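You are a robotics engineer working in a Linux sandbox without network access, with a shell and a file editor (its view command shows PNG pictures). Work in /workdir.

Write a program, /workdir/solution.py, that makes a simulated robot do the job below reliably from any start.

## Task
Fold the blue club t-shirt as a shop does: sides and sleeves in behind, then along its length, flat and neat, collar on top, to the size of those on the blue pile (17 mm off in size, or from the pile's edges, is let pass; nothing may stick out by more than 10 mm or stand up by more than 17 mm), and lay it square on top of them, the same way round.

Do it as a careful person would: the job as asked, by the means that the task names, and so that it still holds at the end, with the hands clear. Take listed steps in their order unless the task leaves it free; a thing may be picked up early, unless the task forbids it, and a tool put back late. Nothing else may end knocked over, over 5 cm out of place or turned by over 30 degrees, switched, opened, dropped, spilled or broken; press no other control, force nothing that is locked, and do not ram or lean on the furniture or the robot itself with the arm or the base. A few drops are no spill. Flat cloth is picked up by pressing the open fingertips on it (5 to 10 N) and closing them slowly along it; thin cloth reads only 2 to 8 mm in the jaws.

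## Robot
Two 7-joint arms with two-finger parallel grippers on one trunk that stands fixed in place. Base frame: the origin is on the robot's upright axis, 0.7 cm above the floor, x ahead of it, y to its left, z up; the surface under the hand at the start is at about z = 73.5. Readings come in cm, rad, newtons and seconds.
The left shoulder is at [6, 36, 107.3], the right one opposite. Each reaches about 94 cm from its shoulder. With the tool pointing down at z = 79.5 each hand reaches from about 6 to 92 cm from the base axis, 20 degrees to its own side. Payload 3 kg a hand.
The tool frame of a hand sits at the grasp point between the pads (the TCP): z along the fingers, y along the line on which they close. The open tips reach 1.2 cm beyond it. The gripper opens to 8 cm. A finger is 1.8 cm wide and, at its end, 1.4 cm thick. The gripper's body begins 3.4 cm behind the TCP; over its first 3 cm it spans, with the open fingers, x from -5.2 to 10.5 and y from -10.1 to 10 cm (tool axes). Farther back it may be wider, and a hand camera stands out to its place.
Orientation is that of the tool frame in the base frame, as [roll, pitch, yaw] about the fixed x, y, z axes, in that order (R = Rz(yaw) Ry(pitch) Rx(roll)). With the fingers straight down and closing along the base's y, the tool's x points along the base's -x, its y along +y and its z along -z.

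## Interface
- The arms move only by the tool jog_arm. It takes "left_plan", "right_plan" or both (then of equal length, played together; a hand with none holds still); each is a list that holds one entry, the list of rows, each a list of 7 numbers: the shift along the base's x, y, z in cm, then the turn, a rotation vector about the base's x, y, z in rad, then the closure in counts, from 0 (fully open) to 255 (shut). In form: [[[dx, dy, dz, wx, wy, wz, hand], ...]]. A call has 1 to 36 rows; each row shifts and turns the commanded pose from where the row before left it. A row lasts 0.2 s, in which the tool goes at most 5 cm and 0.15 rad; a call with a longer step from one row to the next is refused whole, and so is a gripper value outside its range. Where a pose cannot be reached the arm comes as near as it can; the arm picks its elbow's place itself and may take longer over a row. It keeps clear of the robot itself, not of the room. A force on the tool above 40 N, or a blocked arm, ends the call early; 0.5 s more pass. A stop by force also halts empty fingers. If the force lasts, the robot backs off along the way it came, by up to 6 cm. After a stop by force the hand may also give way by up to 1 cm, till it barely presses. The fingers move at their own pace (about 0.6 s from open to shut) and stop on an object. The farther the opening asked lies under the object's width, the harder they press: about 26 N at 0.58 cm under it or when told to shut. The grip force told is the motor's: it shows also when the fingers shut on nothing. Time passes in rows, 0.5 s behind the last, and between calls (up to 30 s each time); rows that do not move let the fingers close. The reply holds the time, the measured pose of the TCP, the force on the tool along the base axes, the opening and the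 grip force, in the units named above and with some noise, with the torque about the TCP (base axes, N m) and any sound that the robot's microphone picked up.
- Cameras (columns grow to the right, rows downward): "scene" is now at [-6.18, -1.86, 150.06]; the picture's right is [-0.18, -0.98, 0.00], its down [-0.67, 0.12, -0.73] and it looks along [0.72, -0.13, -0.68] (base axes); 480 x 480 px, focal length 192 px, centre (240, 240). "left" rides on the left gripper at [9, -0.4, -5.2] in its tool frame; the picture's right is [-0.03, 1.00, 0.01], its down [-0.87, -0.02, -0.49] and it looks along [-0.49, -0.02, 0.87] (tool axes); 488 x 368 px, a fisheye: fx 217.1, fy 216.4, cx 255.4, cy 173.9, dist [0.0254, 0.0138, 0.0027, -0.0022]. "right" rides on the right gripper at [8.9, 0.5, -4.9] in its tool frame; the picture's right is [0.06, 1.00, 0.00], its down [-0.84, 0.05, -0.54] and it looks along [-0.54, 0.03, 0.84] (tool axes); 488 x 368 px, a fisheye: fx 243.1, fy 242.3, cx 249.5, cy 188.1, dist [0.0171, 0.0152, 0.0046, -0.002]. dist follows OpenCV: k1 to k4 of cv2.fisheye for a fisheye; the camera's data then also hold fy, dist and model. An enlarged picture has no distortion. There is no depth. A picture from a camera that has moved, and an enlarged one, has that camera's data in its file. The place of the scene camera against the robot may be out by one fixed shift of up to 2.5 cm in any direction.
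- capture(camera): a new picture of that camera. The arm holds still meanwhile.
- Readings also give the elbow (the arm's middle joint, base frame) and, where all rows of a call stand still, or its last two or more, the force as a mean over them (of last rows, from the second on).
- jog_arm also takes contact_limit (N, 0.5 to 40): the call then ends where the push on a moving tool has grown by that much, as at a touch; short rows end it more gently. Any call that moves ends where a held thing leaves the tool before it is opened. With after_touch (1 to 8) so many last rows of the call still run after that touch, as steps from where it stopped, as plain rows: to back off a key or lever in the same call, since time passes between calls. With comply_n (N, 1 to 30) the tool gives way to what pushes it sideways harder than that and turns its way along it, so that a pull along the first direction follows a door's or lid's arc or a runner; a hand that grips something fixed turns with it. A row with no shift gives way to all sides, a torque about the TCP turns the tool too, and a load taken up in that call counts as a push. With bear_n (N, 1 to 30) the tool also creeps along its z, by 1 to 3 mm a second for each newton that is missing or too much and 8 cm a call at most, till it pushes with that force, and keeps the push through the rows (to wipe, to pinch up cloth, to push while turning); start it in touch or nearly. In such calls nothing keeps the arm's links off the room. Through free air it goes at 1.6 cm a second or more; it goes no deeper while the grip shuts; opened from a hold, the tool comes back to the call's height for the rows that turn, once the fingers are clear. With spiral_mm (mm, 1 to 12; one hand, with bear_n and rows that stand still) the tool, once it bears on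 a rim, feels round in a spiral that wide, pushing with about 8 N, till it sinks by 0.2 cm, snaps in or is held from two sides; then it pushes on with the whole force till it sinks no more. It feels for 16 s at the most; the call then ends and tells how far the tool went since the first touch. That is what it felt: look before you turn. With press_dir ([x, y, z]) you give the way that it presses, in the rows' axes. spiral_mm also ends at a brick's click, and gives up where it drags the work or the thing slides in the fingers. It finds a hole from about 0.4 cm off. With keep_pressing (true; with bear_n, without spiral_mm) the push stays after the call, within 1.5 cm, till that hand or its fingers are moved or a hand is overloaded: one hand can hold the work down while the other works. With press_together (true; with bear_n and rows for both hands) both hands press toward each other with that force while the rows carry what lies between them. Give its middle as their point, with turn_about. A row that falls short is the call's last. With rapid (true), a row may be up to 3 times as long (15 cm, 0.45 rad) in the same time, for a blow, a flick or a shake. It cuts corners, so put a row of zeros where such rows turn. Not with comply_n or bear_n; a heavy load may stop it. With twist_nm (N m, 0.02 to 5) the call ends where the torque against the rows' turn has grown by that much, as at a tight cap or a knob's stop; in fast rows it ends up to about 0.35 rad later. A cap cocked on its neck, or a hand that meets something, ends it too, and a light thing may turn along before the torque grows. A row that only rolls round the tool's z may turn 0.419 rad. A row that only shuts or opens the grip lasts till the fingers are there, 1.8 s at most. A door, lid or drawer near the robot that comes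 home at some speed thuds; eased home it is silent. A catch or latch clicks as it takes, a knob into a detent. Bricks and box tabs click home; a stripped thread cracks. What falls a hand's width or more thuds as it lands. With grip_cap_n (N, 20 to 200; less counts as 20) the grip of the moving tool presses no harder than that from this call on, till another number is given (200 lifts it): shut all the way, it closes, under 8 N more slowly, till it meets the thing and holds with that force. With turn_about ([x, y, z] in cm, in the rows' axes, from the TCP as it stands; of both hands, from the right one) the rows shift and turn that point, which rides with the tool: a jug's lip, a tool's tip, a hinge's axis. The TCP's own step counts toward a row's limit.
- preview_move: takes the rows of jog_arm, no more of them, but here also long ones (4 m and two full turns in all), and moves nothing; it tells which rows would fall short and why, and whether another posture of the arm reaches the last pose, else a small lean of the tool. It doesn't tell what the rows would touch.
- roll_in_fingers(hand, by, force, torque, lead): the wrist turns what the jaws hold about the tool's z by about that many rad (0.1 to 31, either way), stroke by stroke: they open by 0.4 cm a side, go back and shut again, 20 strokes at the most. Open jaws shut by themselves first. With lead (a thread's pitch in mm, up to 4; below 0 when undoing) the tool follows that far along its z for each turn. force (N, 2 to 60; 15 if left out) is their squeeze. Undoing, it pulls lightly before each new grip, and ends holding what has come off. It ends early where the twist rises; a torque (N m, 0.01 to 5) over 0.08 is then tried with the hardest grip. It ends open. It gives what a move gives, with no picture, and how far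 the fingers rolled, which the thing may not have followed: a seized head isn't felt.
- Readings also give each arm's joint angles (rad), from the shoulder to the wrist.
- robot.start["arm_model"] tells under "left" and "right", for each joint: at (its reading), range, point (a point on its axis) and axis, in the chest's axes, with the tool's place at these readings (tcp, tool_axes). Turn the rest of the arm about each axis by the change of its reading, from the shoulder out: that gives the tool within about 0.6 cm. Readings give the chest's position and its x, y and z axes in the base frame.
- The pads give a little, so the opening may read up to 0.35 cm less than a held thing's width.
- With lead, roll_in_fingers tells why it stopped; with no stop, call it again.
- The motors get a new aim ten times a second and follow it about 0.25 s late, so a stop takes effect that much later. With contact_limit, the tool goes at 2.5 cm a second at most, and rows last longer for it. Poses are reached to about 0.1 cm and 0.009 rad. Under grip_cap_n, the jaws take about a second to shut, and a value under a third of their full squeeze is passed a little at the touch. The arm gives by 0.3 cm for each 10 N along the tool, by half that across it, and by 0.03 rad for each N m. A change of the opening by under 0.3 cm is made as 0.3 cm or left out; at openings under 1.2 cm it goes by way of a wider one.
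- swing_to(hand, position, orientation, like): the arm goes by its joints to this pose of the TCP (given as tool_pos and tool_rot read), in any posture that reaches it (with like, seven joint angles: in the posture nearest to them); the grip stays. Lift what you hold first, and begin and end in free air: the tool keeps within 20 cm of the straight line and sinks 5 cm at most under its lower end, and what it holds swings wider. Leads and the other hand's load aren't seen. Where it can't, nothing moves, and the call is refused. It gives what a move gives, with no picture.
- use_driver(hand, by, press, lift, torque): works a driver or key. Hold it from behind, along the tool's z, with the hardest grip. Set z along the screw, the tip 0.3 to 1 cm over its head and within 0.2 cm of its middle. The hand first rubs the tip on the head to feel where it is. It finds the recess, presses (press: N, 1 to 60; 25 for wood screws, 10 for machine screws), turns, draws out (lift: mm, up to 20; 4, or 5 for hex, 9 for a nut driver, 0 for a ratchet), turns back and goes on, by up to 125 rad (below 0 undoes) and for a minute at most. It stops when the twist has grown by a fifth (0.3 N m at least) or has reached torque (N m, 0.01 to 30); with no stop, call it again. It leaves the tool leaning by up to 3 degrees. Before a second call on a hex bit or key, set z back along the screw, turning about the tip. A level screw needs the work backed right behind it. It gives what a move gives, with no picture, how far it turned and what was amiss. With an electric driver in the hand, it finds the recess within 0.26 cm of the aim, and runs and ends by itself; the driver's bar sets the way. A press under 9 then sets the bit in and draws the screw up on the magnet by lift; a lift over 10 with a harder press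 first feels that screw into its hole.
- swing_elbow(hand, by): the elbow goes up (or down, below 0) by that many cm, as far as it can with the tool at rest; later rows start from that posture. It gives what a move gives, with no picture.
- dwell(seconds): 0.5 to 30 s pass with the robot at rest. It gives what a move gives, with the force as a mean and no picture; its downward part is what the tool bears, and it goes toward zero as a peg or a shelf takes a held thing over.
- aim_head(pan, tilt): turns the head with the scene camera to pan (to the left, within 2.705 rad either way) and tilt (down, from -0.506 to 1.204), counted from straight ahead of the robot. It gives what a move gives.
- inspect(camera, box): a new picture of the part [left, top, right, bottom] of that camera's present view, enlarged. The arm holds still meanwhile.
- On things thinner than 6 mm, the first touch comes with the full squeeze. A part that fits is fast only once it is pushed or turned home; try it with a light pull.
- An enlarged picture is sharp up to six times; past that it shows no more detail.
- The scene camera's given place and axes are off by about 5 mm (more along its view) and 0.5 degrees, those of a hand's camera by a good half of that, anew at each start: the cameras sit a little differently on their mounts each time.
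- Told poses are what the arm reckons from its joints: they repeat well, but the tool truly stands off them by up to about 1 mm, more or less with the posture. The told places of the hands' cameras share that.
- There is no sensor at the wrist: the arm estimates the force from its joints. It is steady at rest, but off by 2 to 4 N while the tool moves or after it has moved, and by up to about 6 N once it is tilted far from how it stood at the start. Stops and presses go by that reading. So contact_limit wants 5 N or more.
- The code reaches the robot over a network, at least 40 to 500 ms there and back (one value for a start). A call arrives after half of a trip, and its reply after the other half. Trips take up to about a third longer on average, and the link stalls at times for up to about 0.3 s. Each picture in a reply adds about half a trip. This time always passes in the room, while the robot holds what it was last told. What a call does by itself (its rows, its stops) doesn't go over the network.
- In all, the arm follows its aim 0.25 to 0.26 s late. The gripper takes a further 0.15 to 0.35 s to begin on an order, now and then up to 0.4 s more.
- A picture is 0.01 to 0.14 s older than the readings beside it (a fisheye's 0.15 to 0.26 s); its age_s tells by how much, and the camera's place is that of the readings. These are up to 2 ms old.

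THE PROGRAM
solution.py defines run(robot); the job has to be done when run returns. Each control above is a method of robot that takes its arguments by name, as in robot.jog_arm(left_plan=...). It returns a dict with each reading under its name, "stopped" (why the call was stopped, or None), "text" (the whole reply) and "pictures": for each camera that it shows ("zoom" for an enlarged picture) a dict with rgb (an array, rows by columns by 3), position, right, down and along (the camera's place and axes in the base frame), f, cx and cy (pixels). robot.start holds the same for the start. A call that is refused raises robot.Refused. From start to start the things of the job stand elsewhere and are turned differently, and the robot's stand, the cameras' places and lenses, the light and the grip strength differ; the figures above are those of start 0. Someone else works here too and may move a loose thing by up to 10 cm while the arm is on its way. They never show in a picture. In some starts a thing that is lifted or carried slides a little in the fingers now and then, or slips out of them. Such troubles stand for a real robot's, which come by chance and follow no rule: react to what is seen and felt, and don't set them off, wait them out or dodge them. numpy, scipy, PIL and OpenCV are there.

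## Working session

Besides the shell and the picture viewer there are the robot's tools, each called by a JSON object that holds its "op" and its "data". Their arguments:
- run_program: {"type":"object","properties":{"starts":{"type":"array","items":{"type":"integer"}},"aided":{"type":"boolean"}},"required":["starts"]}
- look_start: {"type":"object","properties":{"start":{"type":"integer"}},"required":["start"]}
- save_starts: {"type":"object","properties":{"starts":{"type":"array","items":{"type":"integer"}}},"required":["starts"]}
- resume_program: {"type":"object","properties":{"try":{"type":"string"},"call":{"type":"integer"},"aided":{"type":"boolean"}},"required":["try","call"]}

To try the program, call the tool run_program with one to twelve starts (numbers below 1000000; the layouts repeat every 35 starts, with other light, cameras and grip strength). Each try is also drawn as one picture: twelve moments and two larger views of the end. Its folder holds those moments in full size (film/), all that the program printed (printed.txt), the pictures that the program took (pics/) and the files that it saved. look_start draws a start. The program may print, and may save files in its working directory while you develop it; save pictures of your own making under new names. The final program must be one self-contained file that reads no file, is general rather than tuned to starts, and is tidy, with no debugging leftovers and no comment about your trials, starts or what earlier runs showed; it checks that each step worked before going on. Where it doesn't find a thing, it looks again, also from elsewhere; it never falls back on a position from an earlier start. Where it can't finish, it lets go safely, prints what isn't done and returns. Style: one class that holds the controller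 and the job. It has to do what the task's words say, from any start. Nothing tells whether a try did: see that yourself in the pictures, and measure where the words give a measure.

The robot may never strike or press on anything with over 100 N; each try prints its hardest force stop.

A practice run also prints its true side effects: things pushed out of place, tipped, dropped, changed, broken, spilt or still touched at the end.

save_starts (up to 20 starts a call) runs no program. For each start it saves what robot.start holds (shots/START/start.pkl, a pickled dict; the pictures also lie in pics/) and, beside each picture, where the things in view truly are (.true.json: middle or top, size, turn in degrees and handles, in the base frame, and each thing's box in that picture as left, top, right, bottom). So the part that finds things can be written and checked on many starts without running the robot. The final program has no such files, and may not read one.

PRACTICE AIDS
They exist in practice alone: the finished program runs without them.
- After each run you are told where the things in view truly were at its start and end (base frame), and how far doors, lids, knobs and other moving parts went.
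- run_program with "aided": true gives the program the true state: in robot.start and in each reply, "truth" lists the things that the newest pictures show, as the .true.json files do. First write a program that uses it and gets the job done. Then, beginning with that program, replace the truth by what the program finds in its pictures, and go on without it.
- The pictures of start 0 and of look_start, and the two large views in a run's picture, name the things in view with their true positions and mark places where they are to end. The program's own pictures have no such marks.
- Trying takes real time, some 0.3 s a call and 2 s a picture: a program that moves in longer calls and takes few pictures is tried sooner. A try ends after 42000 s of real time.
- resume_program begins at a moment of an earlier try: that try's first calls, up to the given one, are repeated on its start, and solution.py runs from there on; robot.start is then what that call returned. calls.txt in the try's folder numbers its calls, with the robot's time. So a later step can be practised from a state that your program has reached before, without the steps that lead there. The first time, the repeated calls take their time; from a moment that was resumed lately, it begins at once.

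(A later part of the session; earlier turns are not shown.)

```bash
cd /workdir && sed -n 420,860p dev/main.py
```

```text
            shared = (grains * np.roll(grains, 1, axis=0)).sum(axis=0)
            agreement.append(blurred(shared, 0.8) + 0.4 * blurred(shared, 2.4))
            cloth.append(np.all([view.cloth for view in views], axis=0))
        best = ndimage.median_filter(np.argmax(agreement, axis=0), 7)
        heights = np.zeros(PLAN.shape[:2])
        heights[window] = levels[best] * np.take_along_axis(np.array(cloth), best[None], 0)[0]
        return shots[-1], cv2.morphologyEx(heights, cv2.MORPH_OPEN, disc(0.4))

    @staticmethod
    def height_at(heights, place, radius=4):
        return np.median(heights[np.linalg.norm(PLAN - place, axis=2) < radius])

    @staticmethod
    def patches(mask, least):
        """The connected parts of a mask with at least this area, the largest first."""
        labels, _ = ndimage.label(mask)
        areas = np.bincount(labels.ravel())[1:] / SCALE ** 2
        return [labels == index + 1 for index in np.argsort(-areas) if areas[index] >= least]

    @staticmethod
    def tips(mask, radius, bluntest=0.4):
        """The corners of an outline, the sharpest first, each with its outward direction."""
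        outline = max(cv2.findContours(mask.astype(np.uint8), cv2.RETR_EXTERNAL,
                                       cv2.CHAIN_APPROX_NONE)[0], key=len)[:, 0]
        fill = cv2.filter2D(mask.astype(np.float32), -1, disc(radius) / disc(radius).sum())
        fill = fill[outline[:, 1], outline[:, 0]]
        inside, found = PLAN[mask], []
        for index in np.argsort(fill):
            point = PLAN_CORNER + outline[index] / SCALE
            if found and fill[index] > bluntest:
                break
            if all(np.linalg.norm(point - tip.point) > 4 for tip in found):
                around = inside[np.linalg.norm(inside - point, axis=1) < radius]
                found.append(SimpleNamespace(point=point, out=unit(point - around.mean(axis=0))))
        return found

    @staticmethod
    def sample(mask, points):
        column, row = np.moveaxis((points - PLAN_CORNER) * SCALE, -1, 0)
        return ndimage.map_coordinates(mask.astype(np.float32), [row, column], order=0)

    def borders(self, mask, centre, axis, stations):
        """How far the cloth goes to the left and to the right of stations on a line."""
        ticks = np.arange(0, 32, 0.1)
        reaches = []
        for side in (1, -1):
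            cloth = self.sample(mask, centre + np.asarray(stations, float)[:, None, None] * axis
                                + side * ticks[:, None] * left_of(axis))
            reaches.append(np.cumprod(cloth, axis=1).sum(axis=1) * 0.1 - 0.05)
        return dict(zip(HANDS, reaches))

    def measure(self, mask, centre, axis):
        """Place, direction and size of a piece of cloth whose sides are straight up to the armpits."""
        for _ in range(3):
            back, front = self.borders(mask, centre, left_of(axis), np.linspace(-6, 6, 25)).values()
            back, front = np.median(back), np.percentile(front, 90)
            stations = np.linspace(2 - back, min(front - 3.5, 23 - back), 40)
            left, right = self.borders(mask, centre, axis, stations).values()
            slope = stats.theilslopes((left - right) / 2, stations)[0]
            offset = np.median((left - right) / 2 - slope * stations)
            centre = centre + offset * left_of(axis)
            axis = unit(axis + slope * left_of(axis))
            centre = centre + (front - back) / 2 * axis
        length = back + front
        return SimpleNamespace(mask=mask, centre=centre, axis=axis, foot=centre - length / 2 * axis,
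                               length=length, width=np.median(left + right),
                               middle=PLAN[mask].mean(axis=0))

    @staticmethod
    def place(piece, u, v):
        return piece.foot + u * left_of(piece.axis) + v * piece.axis

    def ends(self, piece, stations):
        """v of the near and of the far outline of a piece at these u."""
        back, front = self.borders(piece.mask, piece.centre, left_of(piece.axis), stations).values()
        return piece.length / 2 - back, piece.length / 2 + front

    @staticmethod
    def extreme(piece, u, v, inset=0.0):
        """The piece's outermost point in the direction (u, v), moved inward by `inset`."""
        way = unit(u * left_of(piece.axis) + v * piece.axis)
        points = PLAN[piece.mask]
        return points[points @ way > (points @ way).max() - 0.2].mean(axis=0) - inset * way

    # ---------------------------------------------------------------- the room

    def survey(self):
        """Finds the table's height and edges, the pile and the shirt, and a place to work."""
        self.call("aim_head", pan=0.0, tilt=0.8)
        for x, lean in ((47, -0.25), (47, -0.5), (58, -0.35)):
            self.move({hand: self.pose(hand, [x, 23 * SIDE[hand]], 33, [-1, 0], [lean, 0])
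                       for hand in HANDS})
            shots = [self.picture(camera) for camera in ("right", "left", "scene")]
            if self.find_edges(shots):
                break
        else:
            raise RuntimeError("the table's edges were not found")
        self.touch_table(shots)
        self.find_edges(shots)
        self.find_pile(shots)
        self.choose_origin()
        self.shirt_at = self.spot(20, 0)

    def choose_origin(self):
        """Puts the working area before the robot, between the mat and the pile."""
        pile, leftward = self.pile, left_of(self.ahead)
        pile_edge = pile.centre @ leftward + (abs(pile.axis @ leftward) * pile.length
                                              + abs(pile.axis @ self.ahead) * pile.width) / 2
        before_robot = -max(self.near + 21, 58) * self.ahead[1]
        side = min(max(min(before_robot, self.mat - 31), pile_edge + 28), self.mat - 28)
        hem = max(self.near + 1.5, (38.5 - side * leftward[0]) / self.ahead[0])
        self.origin = hem * self.ahead + side * leftward

    def find_edges(self, shots):
        """Finds the table's wooden edges: the near one, and the one beside the mat on the left."""
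        wood, seen = np.zeros(PLAN.shape[:2]), np.zeros(PLAN.shape[:2], bool)
        for shot in shots:
            view = self.plan_view(shot, 0)
            new = view.seen & ~seen & (np.abs(PLAN[..., 1] - shot["position"][1]) < shot["position"][2] - self.table)
            browner = cv2.morphologyEx(np.minimum(view.blueness, 0), cv2.MORPH_BLACKHAT, disc(2.4))
            wood[new], seen = np.clip((browner[new] - 0.04) / 0.14, 0, 1), seen | new
        found, best = (wood > 0) & (np.abs(PLAN[..., 1]) < 50), 0
        for angle in np.radians(np.arange(-25, 25, 0.25)):
            counts = np.histogram(PLAN[found] @ heading(angle), 250, (15, 65), weights=wood[found])[0]
            line = -ndimage.gaussian_laplace(counts, 2)
            if line.max() > best:
                best, self.ahead, self.near = line.max(), heading(angle), 15.5 + 0.2 * line.argmax()
        if best < 10:
            return False
        along, across = PLAN @ self.ahead - self.near, PLAN @ left_of(self.ahead)
        top = (along > 2) & (along < 18) & seen
        wood, across = wood[top], across[top]
        for border in np.arange(0, 62, 0.5):
            strip = np.abs(across - border) < 0.5
            if strip.any() and wood[strip].mean() > 0.5:
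                self.mat = border
                return True
        return False

    def touch_table(self, shots):
        """Feels the table's height with the left hand, on a bare spot."""
        cloth = np.any([self.plan_view(shot).cloth for shot in shots], axis=0)
        along, across = PLAN @ self.ahead, PLAN @ left_of(self.ahead)
        room = np.minimum(ndimage.distance_transform_edt(~cloth) / SCALE, self.mat + 4 - across)
        room[(np.abs(along - max(self.near + 7, 46)) > 3) | (np.abs(PLAN[..., 1] - 22) > 14)] = 0
        spot = PLAN[np.unravel_index(room.argmax(), room.shape)]
        over, low, under = ({"left": self.pose("left", spot, height, [-1, 0])}
                            for height in (30, 4.8, -2))
        self.move(over, low)
        if not self.move(under, step=0.14, contact_limit=6):
            raise RuntimeError("the table was not felt")
        self.table = self.tool("left")[0][2] - FINGER_TIP
        self.move(over, {"left": self.pose("left", [56, 46], 30, [0, 1])})

    def emblems(self, view):
        """The printed fishes in a view: each one's middle and the way to its collar."""
        found = []
        for patch in self.patches(view.emblem, 12):
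            centre = PLAN[patch].mean(axis=0)
            spread, axes = np.linalg.eigh(np.cov(PLAN[patch].T))
            if spread[1] > 16 or not 2 < spread[1] / spread[0] < 12:
                continue
            axis = axes[:, 0]
            v, u = (PLAN - centre) @ axis, (PLAN - centre) @ left_of(axis)
            beside = (np.abs(u) < 4) & (np.abs(v) > 2.8) & (np.abs(v) < 7)
            if view.cloth[beside].mean() > 0.95:
                lettering_ahead = (view.blueness[beside & (v > 0)].mean()
                                   < view.blueness[beside & (v < 0)].mean())
                found.append((centre, -axis if lettering_ahead else axis))
        return found

    def emblem_near(self, shot, height, place):
        return min(self.emblems(self.plan_view(shot, height)), default=None,
                   key=lambda emblem: np.linalg.norm(emblem[0] - place))

    def find_pile(self, shots):
        """Finds the pile by its emblem."""
        views = [self.plan_view(shot, 4) for shot in shots]
        guesses = [centre for view in views for centre, _ in self.emblems(view)]
        guesses += sorted((PLAN[patch].mean(axis=0) for view in views
                           for patch in self.patches(view.cloth, 40)), key=lambda place: place[1])
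        for guess in guesses:
            emblem = self.emblem_near(self.picture_from_above(guess, 36), 4, guess)
            if emblem is not None:
                shot, heights = self.relief(emblem[0], 0, 10)
                self.pile = self.folded_shirt(shot, self.height_at(heights, emblem[0]), emblem[0])
            if self.pile is not None:
                return
        raise RuntimeError("the pile was not found")

    def folded_shirt(self, shot, height, near):
        """Measures the folded shirt whose emblem lies at this height, nearest to a place."""
        found = self.emblem_near(shot, height, near)
        if found is None:
            return None
        emblem, axis = found
        labels, _ = ndimage.label(self.plan_view(shot, height - 0.7).cloth)
        piece = self.measure(labels == self.sample(labels, emblem[None])[0], emblem, axis)
        piece.emblem, piece.emblem_axis, piece.height = emblem, axis, height
        return piece if 12 < piece.width < 24 and 16 < piece.length < 30 else None

    def look_at_pile(self):
        """Measures the pile anew, as it may have been moved."""
        for height in (28, 38, 28):
            above = self.pile.centre
            pile = self.folded_shirt(self.picture_from_above(above, height), self.pile.height, above)
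            if pile is not None:
                self.pile = pile
                self.choose_origin()
                if np.linalg.norm(pile.centre - above) < 3:
                    return
        raise RuntimeError("the pile was not found again")

    def calibrate(self):
        """Corrects the right camera's place, and the pile's height with it, by the spread shirt."""
        shot, heights = self.relief(self.shirt_at, -2.5, 3.5)
        error = self.height_at(heights, self.shirt_at, 10) - FLAT
        self.camera_shift -= error / shot["along"][2]
        self.pile.height -= error

    def shirt_in(self, view):
        """The largest piece of cloth that is not the pile, or None."""
        offsets = PLAN - self.pile.centre
        on_pile = ((np.abs(offsets @ self.pile.axis) < self.pile.length / 2 + 1.5)
                   & (np.abs(offsets @ left_of(self.pile.axis)) < self.pile.width / 2 + 1.5))
        beyond_pile = offsets @ left_of(self.ahead) < 0
        return next(iter(self.patches(view.cloth & ~on_pile & ~beyond_pile, 120)), None)

    def look_at_shirt(self, height=FLAT):
        """A plan view from above the shirt, and the shirt's measures in it."""
        for _ in range(4):
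            shot = self.picture_from_above(self.shirt_at - 3.5 * self.ahead, 41, turn=0.6)
            emblem = self.emblem_near(shot, self.pile.height, self.pile.emblem)
            if emblem is not None and 2.5 < np.linalg.norm(emblem[0] - self.pile.emblem) < 15:
                self.look_at_pile()
            view = self.plan_view(shot, height)
            mask = self.shirt_in(view)
            if mask is None:
                mask = self.shirt_in(self.plan_view(self.picture("scene")))
                self.shirt_at = self.spot(20, 0) if mask is None else PLAN[mask].mean(axis=0)
                continue
            above, self.shirt_at = self.shirt_at, PLAN[mask].mean(axis=0)
            whole = view.seen[ndimage.binary_dilation(mask, iterations=2)].all()
            if np.linalg.norm(self.shirt_at - above) < (8 if whole else 2):
                return view, self.measure(mask, self.shirt_at, self.ahead)
        raise RuntimeError("the shirt was not found")

    # --------------------------------------------------------------- spreading

    def recognise(self, shirt):
        """Fits the cut, folded once across the table, to the outline.

        Gives how well it fits, the way from hem to collar, and the corners that lie open.
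        """
        size, middle = 72, np.array([0, 21])
        row, column = np.mgrid[:size + 16, :size + 16] - (size + 16) / 2
        frames = [np.array([left_of(axis), axis]) for axis in
                  (heading(bearing(self.ahead) + turn) for turn in np.linspace(-0.3, 0.3, 5))]
        outlines = [self.sample(shirt.mask, shirt.middle + np.dstack([column, row]) @ frame)
                    for frame in frames]
        best = SimpleNamespace(match=0)
        for angle in np.linspace(0, 2 * np.pi, 60, endpoint=False):
            turn = np.array([heading(angle), left_of(heading(angle))])
            whole = cv2.fillPoly(np.zeros((4 * size,) * 2, np.float32),
                                 [np.int32(4 * ((CUT - middle) @ turn + size / 2))], 1)[::4, ::4]
            for crease in range(0, 29, 2):
                line = size // 2 + crease
                folded = whole * (np.arange(size) < line)[:, None]
                flap = slice(2 * line - size, line)
                folded[flap] = np.maximum(folded[flap], whole[:line - 1:-1])
                for frame, outline in zip(frames, outlines):
                    _, shared, _, at = cv2.minMaxLoc(cv2.matchTemplate(outline, folded, cv2.TM_CCORR))
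                    match = shared / (outline.sum() + folded.sum() - shared)
                    if match > best.match:
                        best = SimpleNamespace(match=match, turn=turn, crease=crease, frame=frame,
                                               shift=np.array(at) - 8, axis=turn[1] @ frame)
        tips = self.tips(shirt.mask, 4, 0.43) if best.match > 0.8 else []
        for name, corners in CORNERS.items():
            corners = (corners - middle) @ best.turn
            corners[:, 1] = best.crease - np.abs(best.crease - corners[:, 1])
            found = []
            for corner in shirt.middle + (corners + best.shift) @ best.frame:
                found += [tip for tip in tips if np.linalg.norm(tip.point - corner) < 6][:1]
            setattr(best, name, sorted(found, key=lambda tip: -tip.point @ left_of(self.ahead)))
        return best

    def body_is_flat(self, shirt):
        """Whether the body is straight and at its full length, with the hem's corners out."""
        sides = self.borders(shirt.mask, shirt.foot, shirt.axis, np.linspace(4, 20, 17))
        missing = [(self.place(shirt, side * shirt.width / 2, 0) - self.extreme(shirt, side, -1))
                   @ unit(side * left_of(shirt.axis) - shirt.axis) for side in (1, -1)]
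        drops = shirt.length - self.ends(shirt, [13, -13])[1]
        return (1.12 < shirt.length / shirt.width < 1.46 and shirt.length > 36
                and all(np.abs(side - shirt.width / 2).max() < 1.3 for side in sides.values())
                and max(missing) < 2 and drops.min() > 1.5 and drops.max() < 5.5
                and shirt.foot @ self.ahead > self.near - 1.5)

    def sleeve_reach(self, shirt, side):
        """How far a sleeve's tip is out from the collar, in widths of the body; 0.69 is all the way."""
        tip = self.extreme(shirt, side, 0.3) - self.place(shirt, 0, shirt.length)
        return (side * tip @ left_of(shirt.axis) + 0.3 * tip @ shirt.axis) / shirt.width

    def offset(self, shirt):
        """How far the chest lies to the left of the working area's middle."""
        return (self.place(shirt, 0, 30) - self.origin) @ left_of(self.ahead)

    def spread(self):
        """Works the shirt from any state till it lies flat on its face, hem toward the robot."""
        picker, laid, unrolled, tugged = "left", False, 0, 0
        for _ in range(40):
            try:
                holding = [hand for hand in HANDS if self.holds(hand)]
                if holding:
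                    picker, laid, self.lays = holding[-1], False, []
                    self.draw_out(picker)
                    self.pinch_far_corner(picker)
                    self.lay_hanging_side_out()
                view, shirt = self.look_at_shirt()
                sleeves = [self.sleeve_reach(shirt, side) for side in (1, -1)]
                face_up = (view.emblem & shirt.mask).sum() > 8 * SCALE ** 2
                if self.likeness(shirt) < (0.74 if laid else 0.82):
                    laid = False
                    self.unfold(view, shirt, OTHER[picker])
                elif face_up and shirt.foot @ self.ahead > self.near:
                    laid = False
                    self.flip(view, shirt)
                elif self.offset(shirt) > 6:
                    self.slide(view, shirt, -1)
                elif face_up or not laid or not self.body_is_flat(shirt):
                    self.lay_by_shoulders(view, shirt)
                    laid, unrolled, tugged = True, 0, 0
                elif min(sleeves) < 0.6 and sum(sleeves) > unrolled + 0.025 and not tugged:
                    self.slide(view, shirt, min(12, self.mat - 18 - self.origin @ left_of(self.ahead)))
                    unrolled = sum(sleeves)
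                elif not -5 < self.offset(shirt) < 2.5:
                    self.slide(view, shirt, -1)
                    tugged = 0
                elif tugged + 0.5 < shirt.length < 1.325 * shirt.width:
                    self.tug(view, shirt)
                    tugged = shirt.length
                elif shirt.length < 1.28 * shirt.width:
                    laid = False
                else:
                    return
            except RuntimeError as setback:
                print(f"Spreading goes on after a setback: {setback}.")
                holding = [hand for hand in HANDS if self.holds(hand)]
                self.release([hand for hand in HANDS if hand not in holding[-1:]])
        raise RuntimeError("the shirt could not be spread out")

    def likeness(self, shirt):
        """How much the outline is that of the cut, collar away; the hem may hang over the edge."""
        corners = np.array([self.place(shirt, u, v + shirt.length - CUT[:, 1].max()) for u, v in CUT])
        cut = cv2.fillPoly(np.zeros(PLAN.shape[:2]), [np.int32((corners - PLAN_CORNER) * SCALE)], 1) > 0
        on_table = PLAN @ self.ahead > self.near
        return (cut & shirt.mask)[on_table].sum() / (cut | shirt.mask)[on_table].sum()

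    def unfold(self, view, shirt, hand):
        """Takes up the hem if it lies open, else the sleeves, else the side that hung free.

        Where two hands get no further, it starts afresh from one tip, with `hand`.
        """
        if 0 < len(self.lays) < 6:
            fit = self.recognise(shirt)
            if self.take_corners(view, fit.hem, 0):
                return self.lay_away(self.draw_taut(HEM_SPAN, np.pi), np.pi)
            if self.take_corners(view, fit.sleeves, np.pi / 2):
                return self.lay_hanging_side_out()
            if len(self.lays) == 1 or shirt.mask.sum() > 700 * SCALE ** 2:
                for tips in self.neighbours(shirt, self.lays[-1] * self.ahead)[:2]:
                    if self.take_corners(view, tips, np.pi / 2):
                        lay = self.lay_toward if self.lays[-1] > 0 else self.lay_away
                        return lay(self.draw_taut(44, np.pi / 2), np.pi / 2)
        return self.pick(view, shirt, hand)

    def neighbours(self, shirt, way):
        """Pairs of a left and a right corner: first those on this side and a hem's width apart."""
        tips = sorted(self.tips(shirt.mask, 4, 0.41), key=lambda tip: -tip.point @ left_of(self.ahead))
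        pairs = [(left, right) for left, right in combinations(tips, 2)
                 if np.linalg.norm(left.point - right.point) > 19]
        return sorted(pairs, key=lambda pair: abs(np.linalg.norm(pair[0].point - pair[1].point) - HEM_SPAN)
                      - (pair[0].point + pair[1].point) @ way)

    def take_corners(self, view, tips, splay):
        """Pinches a left and a right corner, and tells whether the arms could get there.

        `splay` is how far the cameras turn outward from the robot's side.
        """
        if self.misses > 1 or len(tips) < 2 or np.linalg.norm(tips[0].point - tips[1].point) < 19:
            return False
        back = bearing(left_of(tips[0].point - tips[1].point))
        grips = {hand: self.grip(hand, tip.point - self.inset(1.6) * tip.out, heading(back - SIDE[hand] * splay))
                 for hand, tip in zip(HANDS, tips)}
        if not (all(self.in_reach(hand, grip[:2]) for hand, grip in grips.items())
                and self.feasible(self.on_own_sides(grips), grips, self.raised(grips, 12))):
            return False
        self.move(self.on_own_sides(grips))
        self.pinch(grips, 3.3, view)
        return True

    def in_reach(self, hand, point):
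        return np.linalg.norm(point - SHOULDER[hand][:2]) < 85.5 and point @ self.ahead > self.near + 0.5

    def pick(self, view, shirt, hand):
        """Takes a tip, with `hand` if it can: the one that stands out most, and later the others."""
        tips = sorted(self.tips(shirt.mask, 6),
                      key=lambda tip: np.mean(np.linalg.norm(PLAN[shirt.mask] - tip.point, axis=1) < 11))
        for tip in np.roll(tips, -self.picks):
            point = tip.point - self.inset(1.8) * tip.out
            for taker in (hand, OTHER[hand]):
                if self.in_reach(taker, point):
                    self.rest([OTHER[taker]])
                    self.pinch({taker: self.grip(taker, point, tip.out) + [0, 0, 0.3, 0, 0, 0]}, 5, view)
                    self.picks += 1
                    return
        raise RuntimeError("no part of the shirt is in reach")

    def pair(self, ahead, height, span, camera):
        """Both hands side by side, no farther ahead than they reach.

        `camera` is how far their cameras turn outward from ahead.
        """
        poses = {hand: self.pose(hand, self.spot(ahead, SIDE[hand] * span / 2), height,
                                 heading(bearing(self.ahead) + SIDE[hand] * camera)) for hand in HANDS}
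        while not all(self.reaches(hand, self.leant(hand, pose)) for hand, pose in poses.items()):
            for pose in poses.values():
                pose[:2] -= 0.2 * self.ahead
        return poses

    def span(self):
        return np.linalg.norm(self.tool("left")[0] - self.tool("right")[0])

    def draw_out(self, hand):
        """Lets the shirt hang from one hand, then trails its lowest corners out on the table."""
        other, side = OTHER[hand], SIDE[hand]
        outward = side * left_of(self.ahead)
        away = self.rest_pose(other)
        watching = self.pose(other, self.spot(16, -10 * side), 24, -outward)

        def holding(left, height):
            return self.pose(hand, self.spot(16, left * side), height, outward)
```

```bash
cd /workdir && sed -n 860,1400p dev/main.py
```

```text
            return self.pose(hand, self.spot(16, left * side), height, outward)

        start = self.now(hand)
        start[2] = max(start[2], 18)
        self.move({hand: start, other: away}, {hand: holding(-12, 54), other: away})
        self.move({hand: holding(-5, 48), other: away}, {hand: holding(10, 37), other: away},
                  {hand: holding(30, 22), other: watching})

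    def pinch_far_corner(self, hand):
        """The free hand takes one of the farthest trailing corners.

        Behind a sleeve trail a corner of the hem and, away from the robot, the other sleeve.
        """
        other, held = OTHER[hand], self.now(hand)[:2]
        mask = self.shirt_in(self.plan_view(self.picture(other), 0.8))
        trail = -SIDE[hand] * left_of(self.ahead)
        tips = [tip for tip in ([] if mask is None else self.tips(mask, 3, 0.44))
                if (tip.point - held) @ trail > 18 and self.in_reach(other, tip.point)]
        if not tips:
            self.let_go()
            raise RuntimeError("no trailing corner was seen")
        reach = max(np.linalg.norm(tip.point - held) for tip in tips)
        tip = max((tip for tip in tips if np.linalg.norm(tip.point - held) > reach - 5.5),
                  key=lambda tip: tip.point @ self.ahead)
        self.pinch({other: self.grip(other, tip.point - self.inset(1.1) * tip.out, tip.out + trail)}, 3.5)

    def lay_hanging_side_out(self):
        """Lets the shirt hang from both hands and lays its lower side toward the robot."""
        span = self.span() - 0.5
        self.move(self.lifted(5), *(self.pair(ahead, height, span, np.pi / 2) for ahead, height
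                                    in ((14, 42), (-2, 41), (8, 34), (35, 14), (33, 4))))
        self.release(HANDS)
        self.lays.append(-1)
        self.shirt_at = self.spot(22, 0)

    def hem_corner(self, shirt, side, inset):
        """A place to pinch at a corner of the hem, on the table even if the hem overhangs."""
        corner = self.extreme(shirt, side, -1, self.inset(inset))
        return corner + max(0, self.near + 0.8 - corner @ self.ahead) * shirt.axis

    def flip(self, view, shirt):
        """Takes each corner of the hem with the other side's hand, which turns the shirt over."""
        first, second = HANDS if self.origin[1] < 0 else HANDS[::-1]
        side = SIDE[first]
        outward = side * left_of(shirt.axis)
        self.rest([second])
        self.pinch({first: self.grip(first, self.hem_corner(shirt, -side, 1.6), shirt.axis)}, 3.3, view)
        self.move(self.lifted(5, [first]),
                  {first: self.pose(first, self.place(shirt, 0, 6), 17, shirt.axis)},
                  {first: self.pose(first, self.place(shirt, 22 * side, 14), 9, shirt.axis + outward,
                                    -0.3 * (shirt.axis + outward))}, step=4)
        self.pinch({second: self.grip(second, self.hem_corner(shirt, side, 1.6), -shirt.axis - outward)}, 3.3)
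        self.lay_away(self.draw_taut(HEM_SPAN, np.pi), np.pi)

    def draw_taut(self, most, camera):
        """Draws the hands apart till the cloth is taut or they are `most` apart; gives the span."""
        if self.span() > most - 2:
            return self.span()
        self.move(self.lifted(5), self.pair(20, 36, max(self.span(), 21), camera))
        taut = self.move(self.pair(20, 36, most, camera), step=0.3, contact_limit=5)
        return self.span() - (1.5 if taut else 0)

    def lay_away(self, span, camera):
        """Lets the shirt hang from both hands and lays its lower side away from the robot."""
        end = min(3, EASY_REACH - 37 - self.origin @ self.ahead)
        self.move(self.lifted(5), self.pair(20, 36, span, camera), self.pair(end + 45, 45, span, camera))
        self.move(*(self.pair(end + ahead, height, span, camera) for ahead, height
                    in ((44, 42.5), (38, 39), (23, 24), (8, 8), (0, 2.2))), step=4)
        self.release(HANDS)
        self.lays.append(1)
        self.shirt_at = self.spot(end + 22, 0)

    def lay_toward(self, span, camera, drop=39):
        """Lets the shirt hang by `drop` from both hands and draws it flat from the table's edge."""
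        self.move(self.lifted(6), self.pair(18, drop - 1, span, camera), self.pair(8, drop + 6, span, camera))
        self.move(*(self.pair(ahead, height, span, camera) for ahead, height
                    in ((-4, drop + 2), (4, drop - 5), (drop - 5.5, 7), (drop, 2.6))), step=4)
        self.release(HANDS)
        self.lays.append(-1)
        self.shirt_at = self.spot(22, 0)

    def lay_by_shoulders(self, view, shirt):
        """Hangs the shirt from its shoulders and draws it flat onto the table, hem first."""
        half = 0.43 * shirt.width
        tops = dict(zip(HANDS, self.ends(shirt, [half, -half])[1]))
        points = {hand: self.place(shirt, SIDE[hand] * half, tops[hand] - self.inset(1.3)) for hand in HANDS}
        if self.misses > 2 or not all(self.in_reach(hand, points[hand]) for hand in HANDS):
            grips = {hand: self.grip(hand, self.hem_corner(shirt, SIDE[hand], 1.6), -shirt.axis) for hand in HANDS}
            self.move(self.on_own_sides(grips))
            self.pinch(grips, 3.3, view)
            self.lay_away(self.draw_taut(HEM_SPAN, np.pi), np.pi)
            return
        self.pinch({hand: self.grip(hand, points[hand], heading(bearing(shirt.axis) + 0.35 * SIDE[hand]))
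                    for hand in HANDS}, 3.2, view)
        self.lay_toward(self.span(), 0.35, 1.24 * shirt.width)

    def slide(self, view, shirt, offset):
        """Draws the shirt sideways to this offset under one hand's fingertips, and straightens it.

        This rolls the trailing sleeve out from under itself. Either hand has its camera on the
        right, away from the things on the mat.
        """
        hand = "left" if offset > self.offset(shirt) else "right"
        straight = bearing(0.7 * self.ahead + 0.3 * unit(self.spot(22, 0)))
        turn = np.clip(straight - bearing(shirt.axis), -0.1, 0.1)
        axis = heading(bearing(shirt.axis) + turn)
        goal = SimpleNamespace(axis=axis, foot=self.spot(29.7 + self.slack(shirt), offset) - 30 * axis)
        u, v = SIDE[hand] * shirt.width / 2, 0.53 * shirt.length
        square = bearing(shirt.axis) + np.pi / 2
        yaw = min(square, self.easy_yaw(hand, self.place(shirt, u, v)) + WRIST_RANGE)
        u -= SIDE[hand] * (1.3 + 4.7 * np.sin(square - yaw))
        while not self.reaches(hand, np.r_[self.place(shirt, u, v), 1.2, yaw, 0, 0]) and v > 8:
            v -= 0.5
        self.drag(hand, view, np.r_[self.place(shirt, u, v), 1.8, yaw, 0, 0],
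                  self.place(goal, u, v) - self.place(shirt, u, v), turn)
        self.shirt_at = self.place(goal, 0, 22)

    @staticmethod
    def slack(shirt):
        """How much of the shirt's length is taken up by a ridge across the body."""
        return max(1.35 * shirt.width - shirt.length, 0)

    def tug(self, view, shirt):
        """Draws the hem toward the robot, which takes out the slack."""
        self.drag("right", view, self.grip("right", self.place(shirt, 0, 6), shirt.axis),
                  -self.slack(shirt) * shirt.axis, 0)

    def drag(self, hand, view, start, shift, turn):
        """Draws cloth over the table under one hand's open fingertips."""
        self.move({OTHER[hand]: self.rest_pose(OTHER[hand]), **self.raised({hand: start}, 9)})
        self.press({hand: start}, 8, view, 7)
        self.move({hand: self.now(hand) + [*shift, 0, turn, 0, 0]}, step=1.2, bear_n=7)
        self.move(self.lifted(6, [hand]))

    # ----------------------------------------------------------------- folding

    @staticmethod
    def arc(starts, goals, rise):
        """Waypoints on half an ellipse; with a rise of 1 it is half a circle."""
        arc = []
        for angle in np.linspace(0, np.pi, 9):
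            arc.append({})
            for hand in starts:
                change = goals[hand] - starts[hand]
                arc[-1][hand] = starts[hand] + change * (1 - np.cos(angle)) / 2
                arc[-1][hand][2] += rise * np.linalg.norm(change[:2]) / 2 * np.sin(angle)
        return arc

    def turn_over(self, arc, opening):
        """Carries pinched cloth over and lets go; after a slip it is laid back."""
        try:
            self.move(*arc, step=4)
        except RuntimeError:
            here = self.lifted(0)
            done = np.argmin([sum(np.linalg.norm((poses[hand] - here[hand])[:3]) for hand in HANDS)
                              for poses in arc])
            self.move(*arc[done::-1], step=4)
            self.release(HANDS, opening, rise=4)
            raise
        self.release(HANDS, opening, 1.5 * unit((arc[-1]["left"] - arc[0]["left"])[:2]), rise=4.5)

    def on_own_sides(self, poses):
        """These poses raised and moved sideways, so that the arms can pass each other."""
        leftward, clear = left_of(self.ahead), {}
        for hand, pose in poses.items():
            aside = max(0, 18 - SIDE[hand] * (pose[:2] - self.origin) @ leftward)
            ahead = max(0, 40 - (pose[:2] - SHOULDER[hand][:2]) @ self.ahead)
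            clear[hand] = np.r_[pose[:2] + SIDE[hand] * aside * leftward + ahead * self.ahead, 14, pose[3], 0, 0]
        return clear

    def parting(self, poses):
        """Waypoints on which the hands leave for their own sides: the second one low and first."""
        first, second = poses
        clear = self.on_own_sides(poses)
        return self.raised({first: poses[first], second: clear[second]}, 6, -3), clear

    def fold(self, ways, opening, view):
        """Makes a fold in the first of the ways, each its grips and arc, that the arms can go."""
        for grips, arc in ways:
            above = self.raised(arc[-1], 4.5)
            if self.feasible(self.on_own_sides(grips), self.raised(grips, 9, 4), grips, *arc,
                             above, *self.parting(above)):
                break
        self.move(self.on_own_sides(grips))
        try:
            self.pinch(grips, opening, view)
            self.turn_over(arc, opening)
        finally:
            self.move(*self.parting(self.lifted(0, grips)))

    def fold_side(self, far, view, shirt, lines):
        """Folds in the side of the hand `far`: it takes the sleeve, the other hand the hem.

        `lines` tells how far from the middle the fold lies at the sleeve and at the hem. The
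        hand at the hem ducks as much as it must to pass under the other arm.
        """
        near, side = OTHER[far], SIDE[far]
        outward = side * left_of(shirt.axis)
        sleeve = self.extreme(shirt, side, 0.5) - self.inset(1.2) * unit(outward + 0.45 * shirt.axis)
        ways = []
        for splay, duck, tilts in ((0, 0, (0.3, 0.3)), (0, 0.35, (0, 0.3)), (1, 0.35, (0, 0.15))):
            away = unit(shirt.axis + splay * outward)
            grips = {far: self.grip(far, sleeve, shirt.axis),
                     near: self.pose(near, self.hem_corner(shirt, side, 1.3), 1.8, -away, duck * away)}
            goals = {}
            for (hand, grip), line, tilt in zip(grips.items(), lines + FOLD_LOSS, tilts):
                flap = (grip[:2] - shirt.foot) @ outward - line
                goals[hand] = grip + [*(-2 * flap * outward), 0.8, 0, *(tilt * outward)]
                if not self.reaches(hand, goals[hand]):
                    goals[hand] = self.grip(hand, goals[hand][:2], -heading(grip[3])) + [0, 0, 1, 0, 0, 0]
            ways.append((grips, self.arc(grips, goals, 0.85)))
        self.fold(ways, 2.8, view)

    def side_lines(self, shirt):
        """How far each side lies from the middle, at the sleeves and at the hem."""
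        top, hem = (self.borders(shirt.mask, shirt.foot, shirt.axis, stations * shirt.length)
                    for stations in (np.linspace(0.62, 0.85, 9), np.linspace(0.05, 0.25, 9)))
        return {hand: np.array([np.median(top[hand]), np.median(hem[hand])]) for hand in HANDS}

    def fold_sides(self):
        """Folds both sides in to the pile's width, a little narrower toward the hem."""
        view, shirt = self.look_at_shirt()
        half = shirt.width / 2
        wanted, error = (self.pile.width - NARROWER) / 2, np.zeros(2)
        for hand in ("right", "left"):
            width = shirt.width
            for _ in range(4):
                lines = self.side_lines(shirt)
                target = lines[hand][1] - half + wanted
                if hand == "left":
                    error = lines["right"] + target - 2 * wanted
                if np.abs(error).max() > 2.5:
                    raise RuntimeError("a side fold came out crooked")
                try:
                    self.fold_side(hand, view, shirt, target - 0.7 * error)
                except RuntimeError as setback:
                    print(f"The side fold had a setback: {setback}.")
                view, shirt = self.look_at_shirt()
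                if shirt.width < width - 2:
                    break
            else:
                raise RuntimeError("the sides could not be folded")

    def fold_length(self):
        """Folds the hem over to the collar, first drawing the strip near if need be.

        The hands lean apart, so that the forearms have room.
        """
        view, strip = self.look_at_shirt()
        if abs(strip.width - self.pile.width + NARROWER.mean()) > 1.8 or strip.length < 1.8 * self.pile.length:
            raise RuntimeError("the folded sides do not match the pile")
        landing = 2 * (strip.length - self.pile.length) - 2.3
        pull = max(0, self.place(strip, 0, landing) @ self.ahead - EASY_REACH)
        halves = self.borders(strip.mask, strip.foot, strip.axis, [2, 3, 4])
        ways = []
        for inward, forward in ((0.15, 0.13), (0, 0), (0.3, 0)):
            grips, starts, goals = {}, {}, {}
            for hand in HANDS:
                outward = SIDE[hand] * left_of(strip.axis)
                u = SIDE[hand] * max(np.median(halves[hand]) - 1.8, 6)
                hem = max(self.ends(strip, [u])[0][0], self.near + 1.5 - self.place(strip, u, 0) @ self.ahead)
                grips[hand] = self.pose(hand, self.place(strip, u, hem + self.inset(0.7)), 2.2, outward,
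                                        forward * strip.axis - inward * outward)
                starts[hand] = grips[hand] + [*(-pull * strip.axis), 0.5, 0, 0, 0]
                goals[hand] = self.pose(hand, self.place(strip, u, landing - pull - hem), 3.7, outward,
                                        -0.3 * outward - 0.25 * strip.axis)
            ways.append((grips, self.arc(starts, goals, 0.73)))
        self.fold(ways, 3.6, view)
        self.shirt_at = self.place(strip, 0, strip.length - pull - 9)

    # ---------------------------------------------------------------- stacking

    def carry_to_pile(self):
        """Lifts the folded shirt by its fold and lays it on the pile, collar first, front up."""
        self.look_at_pile()
        view, parcel = self.look_at_shirt(1.5)
        pile = self.pile
        if abs(parcel.width - pile.width) > 2.4 or abs(parcel.length - pile.length) > 4:
            raise RuntimeError("the folded shirt does not match the pile")
        quarter = min((np.pi / 2, -np.pi / 2), key=lambda turn: max(
            abs(bearing(parcel.axis) + turn - self.easy_yaw("right", parcel.foot)),
            abs(bearing(pile.axis) - turn - self.easy_yaw("right", pile.foot))))
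        yaw = bearing(parcel.axis) + quarter
        left, right = self.borders(parcel.mask, parcel.foot, parcel.axis, np.arange(2, 8)).values()
        middle = np.median(left - right) / 2 - 0.3
        self.pinch({"right": np.r_[self.place(parcel, middle, 3.5), 2.8, yaw, 0.22 * parcel.axis]},
                   8, view, force=10, bear_n=12)

        def over_pile(v, height, lean=0.0):
            return {"right": np.r_[self.place(pile, 0, v), pile.height + height,
                                   bearing(pile.axis) - quarter, lean * pile.axis]}

        drop, lean = pile.length - 4, 0.35 - 0.15 * max(0, pile.axis @ left_of(self.ahead))
        self.move(*({"right": np.r_[self.place(parcel, 0, v), height, yaw, 0, 0]}
                    for v, height in ((5.5, 11), (13, 20), (13, pile.height + drop + 5))),
                  over_pile(drop + 7, drop + 5), step=4)
        self.follow_pile()
        self.move(over_pile(drop + 6.6, drop + 0.6), over_pile(drop + 0.6, drop - 1.9), over_pile(11.1, 9.1),
                  over_pile(7.2, 4.6, lean / 2), over_pile(5.2, 1.9, lean), step=3)
        self.release(["right"], 4.8, -2 * pile.axis, rise=6)

    def follow_pile(self):
        """Goes by the pile's emblem, seen past the hanging shirt, if the pile has been moved."""
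        pile = self.pile
        found = self.emblem_near(self.picture("right"), pile.height, pile.emblem)
        if found is not None and 1.5 < np.linalg.norm(found[0] - pile.emblem) < 15:
            turn = heading(bearing(found[1]) - bearing(pile.emblem_axis))
            turn = np.array([turn, left_of(turn)])
            pile.centre, pile.foot = found[0] + (np.array([pile.centre, pile.foot]) - pile.emblem) @ turn
            pile.axis = pile.axis @ turn
            pile.emblem, pile.emblem_axis = found

    def over_stack(self, xy, height):
        """The right hand this far over the pile's top, with its fingers across the pile."""
        pose = self.pose("right", self.pile.centre, 0, -self.pile.axis)
        return {"right": np.r_[xy, self.pile.height + height, pose[3], 0, 0]}

    def smooth(self):
        """Strokes lengthwise pleats out of the shirt on the pile by opening the fingers on it."""
        self.travel(self.over_stack(self.pile.centre, 14))
        for u, v in STROKES:
            spot = self.place(self.pile, u, v)
            self.set_opening(["right"], 2.5)
            self.move(*(self.over_stack(spot, height) for height in (8, 8, 8, 4, 2.1)))
            self.release(["right"], 8, rise=6)

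    def pat(self):
        """Presses the folds down lightly with the open fingertips."""
        self.set_opening(["right"], 8)
        self.travel(self.over_stack(self.pile.centre, 14))
        self.move(*(self.over_stack(self.place(self.pile, u, v), height)
                    for u, v in PATS for height in (6.5, 2.8, 1.9, 1.9, 6.5)))

    def nip(self, xy, height):
        """Pinches a little of the cloth that lies on the pile, this far over its top."""
        self.travel(self.over_stack(xy, height + 12))
        for opening, depth in ((2.5, 0.6), (4, 1.1), (5.5, 1.6)):
            self.set_opening(["right"], opening)
            self.move(*(self.over_stack(xy, height + by) for by in (6, 1, -depth)))
            self.set_opening(["right"], 0)
            self.stand(["right"])
            if self.holds("right"):
                return
        raise RuntimeError("the shirt on the pile could not be pinched")

    def tweak(self, edge, height):
        """Draws an edge of the shirt outward by a small pinch, near the end that needs it most."""
        start = np.average(edge.ends, axis=0, weights=np.maximum(edge.pulls, 0)) - 2 * edge.out
        end = start + (edge.pulls.max() + GIVE) * edge.out
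        self.nip(start, height)
        with suppress(RuntimeError):
            self.move(self.over_stack(start, height + 1.2), self.over_stack(end, height + 1.2),
                      self.over_stack(end, height + 0.4), step=0.7)
        self.release(["right"], 5, rise=6)

    def pile_relief(self):
        """A picture from above the pile, the heights around it, and where they peak."""
        shot, heights = self.relief(self.pile.centre, 0, self.pile.height + 9)
        return shot, heights, PLAN[self.patches(heights > heights.max() - 0.05, 0)[0]].mean(axis=0)

    def edges(self, mask, axis, length, width):
        """The shirt's two edges along an axis of the pile.

        Each has a place near either end, how far it overhangs there, and how far it should go out.
        """
        centre, stations = self.pile.centre, np.outer([-1, 1], np.linspace(0.19, 0.35, 9)) * length
        reaches = [list(self.borders(mask, centre, axis, end).values()) for end in stations]
        reaches = np.percentile(reaches, 70, axis=2).T
        overhangs = reaches - width / 2 - 0.2
        pulls = np.maximum((overhangs[::-1] - overhangs) / 2, -overhangs - 0.3)
        return [SimpleNamespace(out=out, overhangs=overhangs[side], pulls=pulls[side],
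                                ends=centre + np.outer(stations[:, -1], axis) + np.outer(reaches[side], out))
                for side, out in enumerate((left_of(axis), -left_of(axis)))]

    def look_at_stack(self):
        """Measures how the shirt lies on the pile: its edges and its bulge."""
        pile = self.pile
        shot, heights, _ = self.pile_relief()
        stack = self.folded_shirt(shot, self.height_at(heights, pile.centre, 8), pile.centre)
        if stack is None or stack.height < pile.height + 0.7 or stack.axis @ pile.axis < 0.8:
            raise RuntimeError("the shirt does not lie folded and front up on the pile")
        u, v = (PLAN - pile.foot) @ left_of(pile.axis), (PLAN - pile.foot) @ pile.axis
        over_pile = (np.abs(u) < pile.width / 2) & (v > 0)
        collar = (np.abs(u) < 0.4 * pile.width) & (v > 0.7 * pile.length)
        shirt = stack.mask & ((heights > pile.height + 0.9) | collar | ~over_pile)
        shirt = cv2.findNonZero(cv2.morphologyEx(np.uint8(shirt), cv2.MORPH_OPEN, disc(0.6)))
        shirt = cv2.fillConvexPoly(np.zeros(heights.shape), cv2.convexHull(shirt), 1)
        stack.edges = (self.edges(shirt, pile.axis, pile.length, pile.width)
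                       + self.edges(shirt, left_of(pile.axis), pile.width, pile.length))
        stack.error = max(np.abs(edge.overhangs).max() for edge in stack.edges)
        stack.bulge = heights.max() - stack.height
        return stack

    def square_up(self):
        """Works the shirt till it lies flat and square on the pile, and checks that it does."""
        self.smooth()
        for rounds_left in (4, 3, 2, 1, 0):
            self.pat()
            stack = self.look_at_stack()
            edge = max(stack.edges, key=lambda edge: edge.pulls.max())
            if rounds_left and edge.pulls.max() > 0.8:
                self.tweak(edge, stack.height - self.pile.height)
            elif stack.bulge < 1.3:
                break
        if max(stack.error, stack.bulge) > TOLERANCE:
            raise RuntimeError("the shirt does not lie flat and square on the pile")

    def take_off_pile(self):
        """Picks the shirt up by its highest point, if it lies on the pile."""
        _, heights, peak = self.pile_relief()
        if heights.max() > self.pile.height + 1.4:
            self.nip(peak, heights.max() - self.pile.height)
            self.move(self.lifted(20, ["right"]), step=3)

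    # ------------------------------------------------------------------ the job

    def persist(self, step, remedy=None):
        """Gives a step three tries."""
        for _ in range(2):
            try:
                return step()
            except RuntimeError as setback:
                print(f"Trying again: {setback}.")
                self.let_go()
                if remedy is not None:
                    remedy()
        return step()

    def fold_and_stack(self):
        self.spread()
        self.calibrate()
        self.look_at_pile()
        self.fold_sides()
        self.persist(self.fold_length)
        self.persist(self.carry_to_pile)
        self.square_up()

    def run(self):
        try:
            self.survey()
            self.persist(self.fold_and_stack, self.take_off_pile)
            print("The shirt lies folded on the pile.")
        except RuntimeError as failure:
            print(f"Not done: {failure}.")
        if self.origin is not None:
            with suppress(RuntimeError):
                self.let_go()


def run(robot):
    ShirtFolder(robot).run()
```

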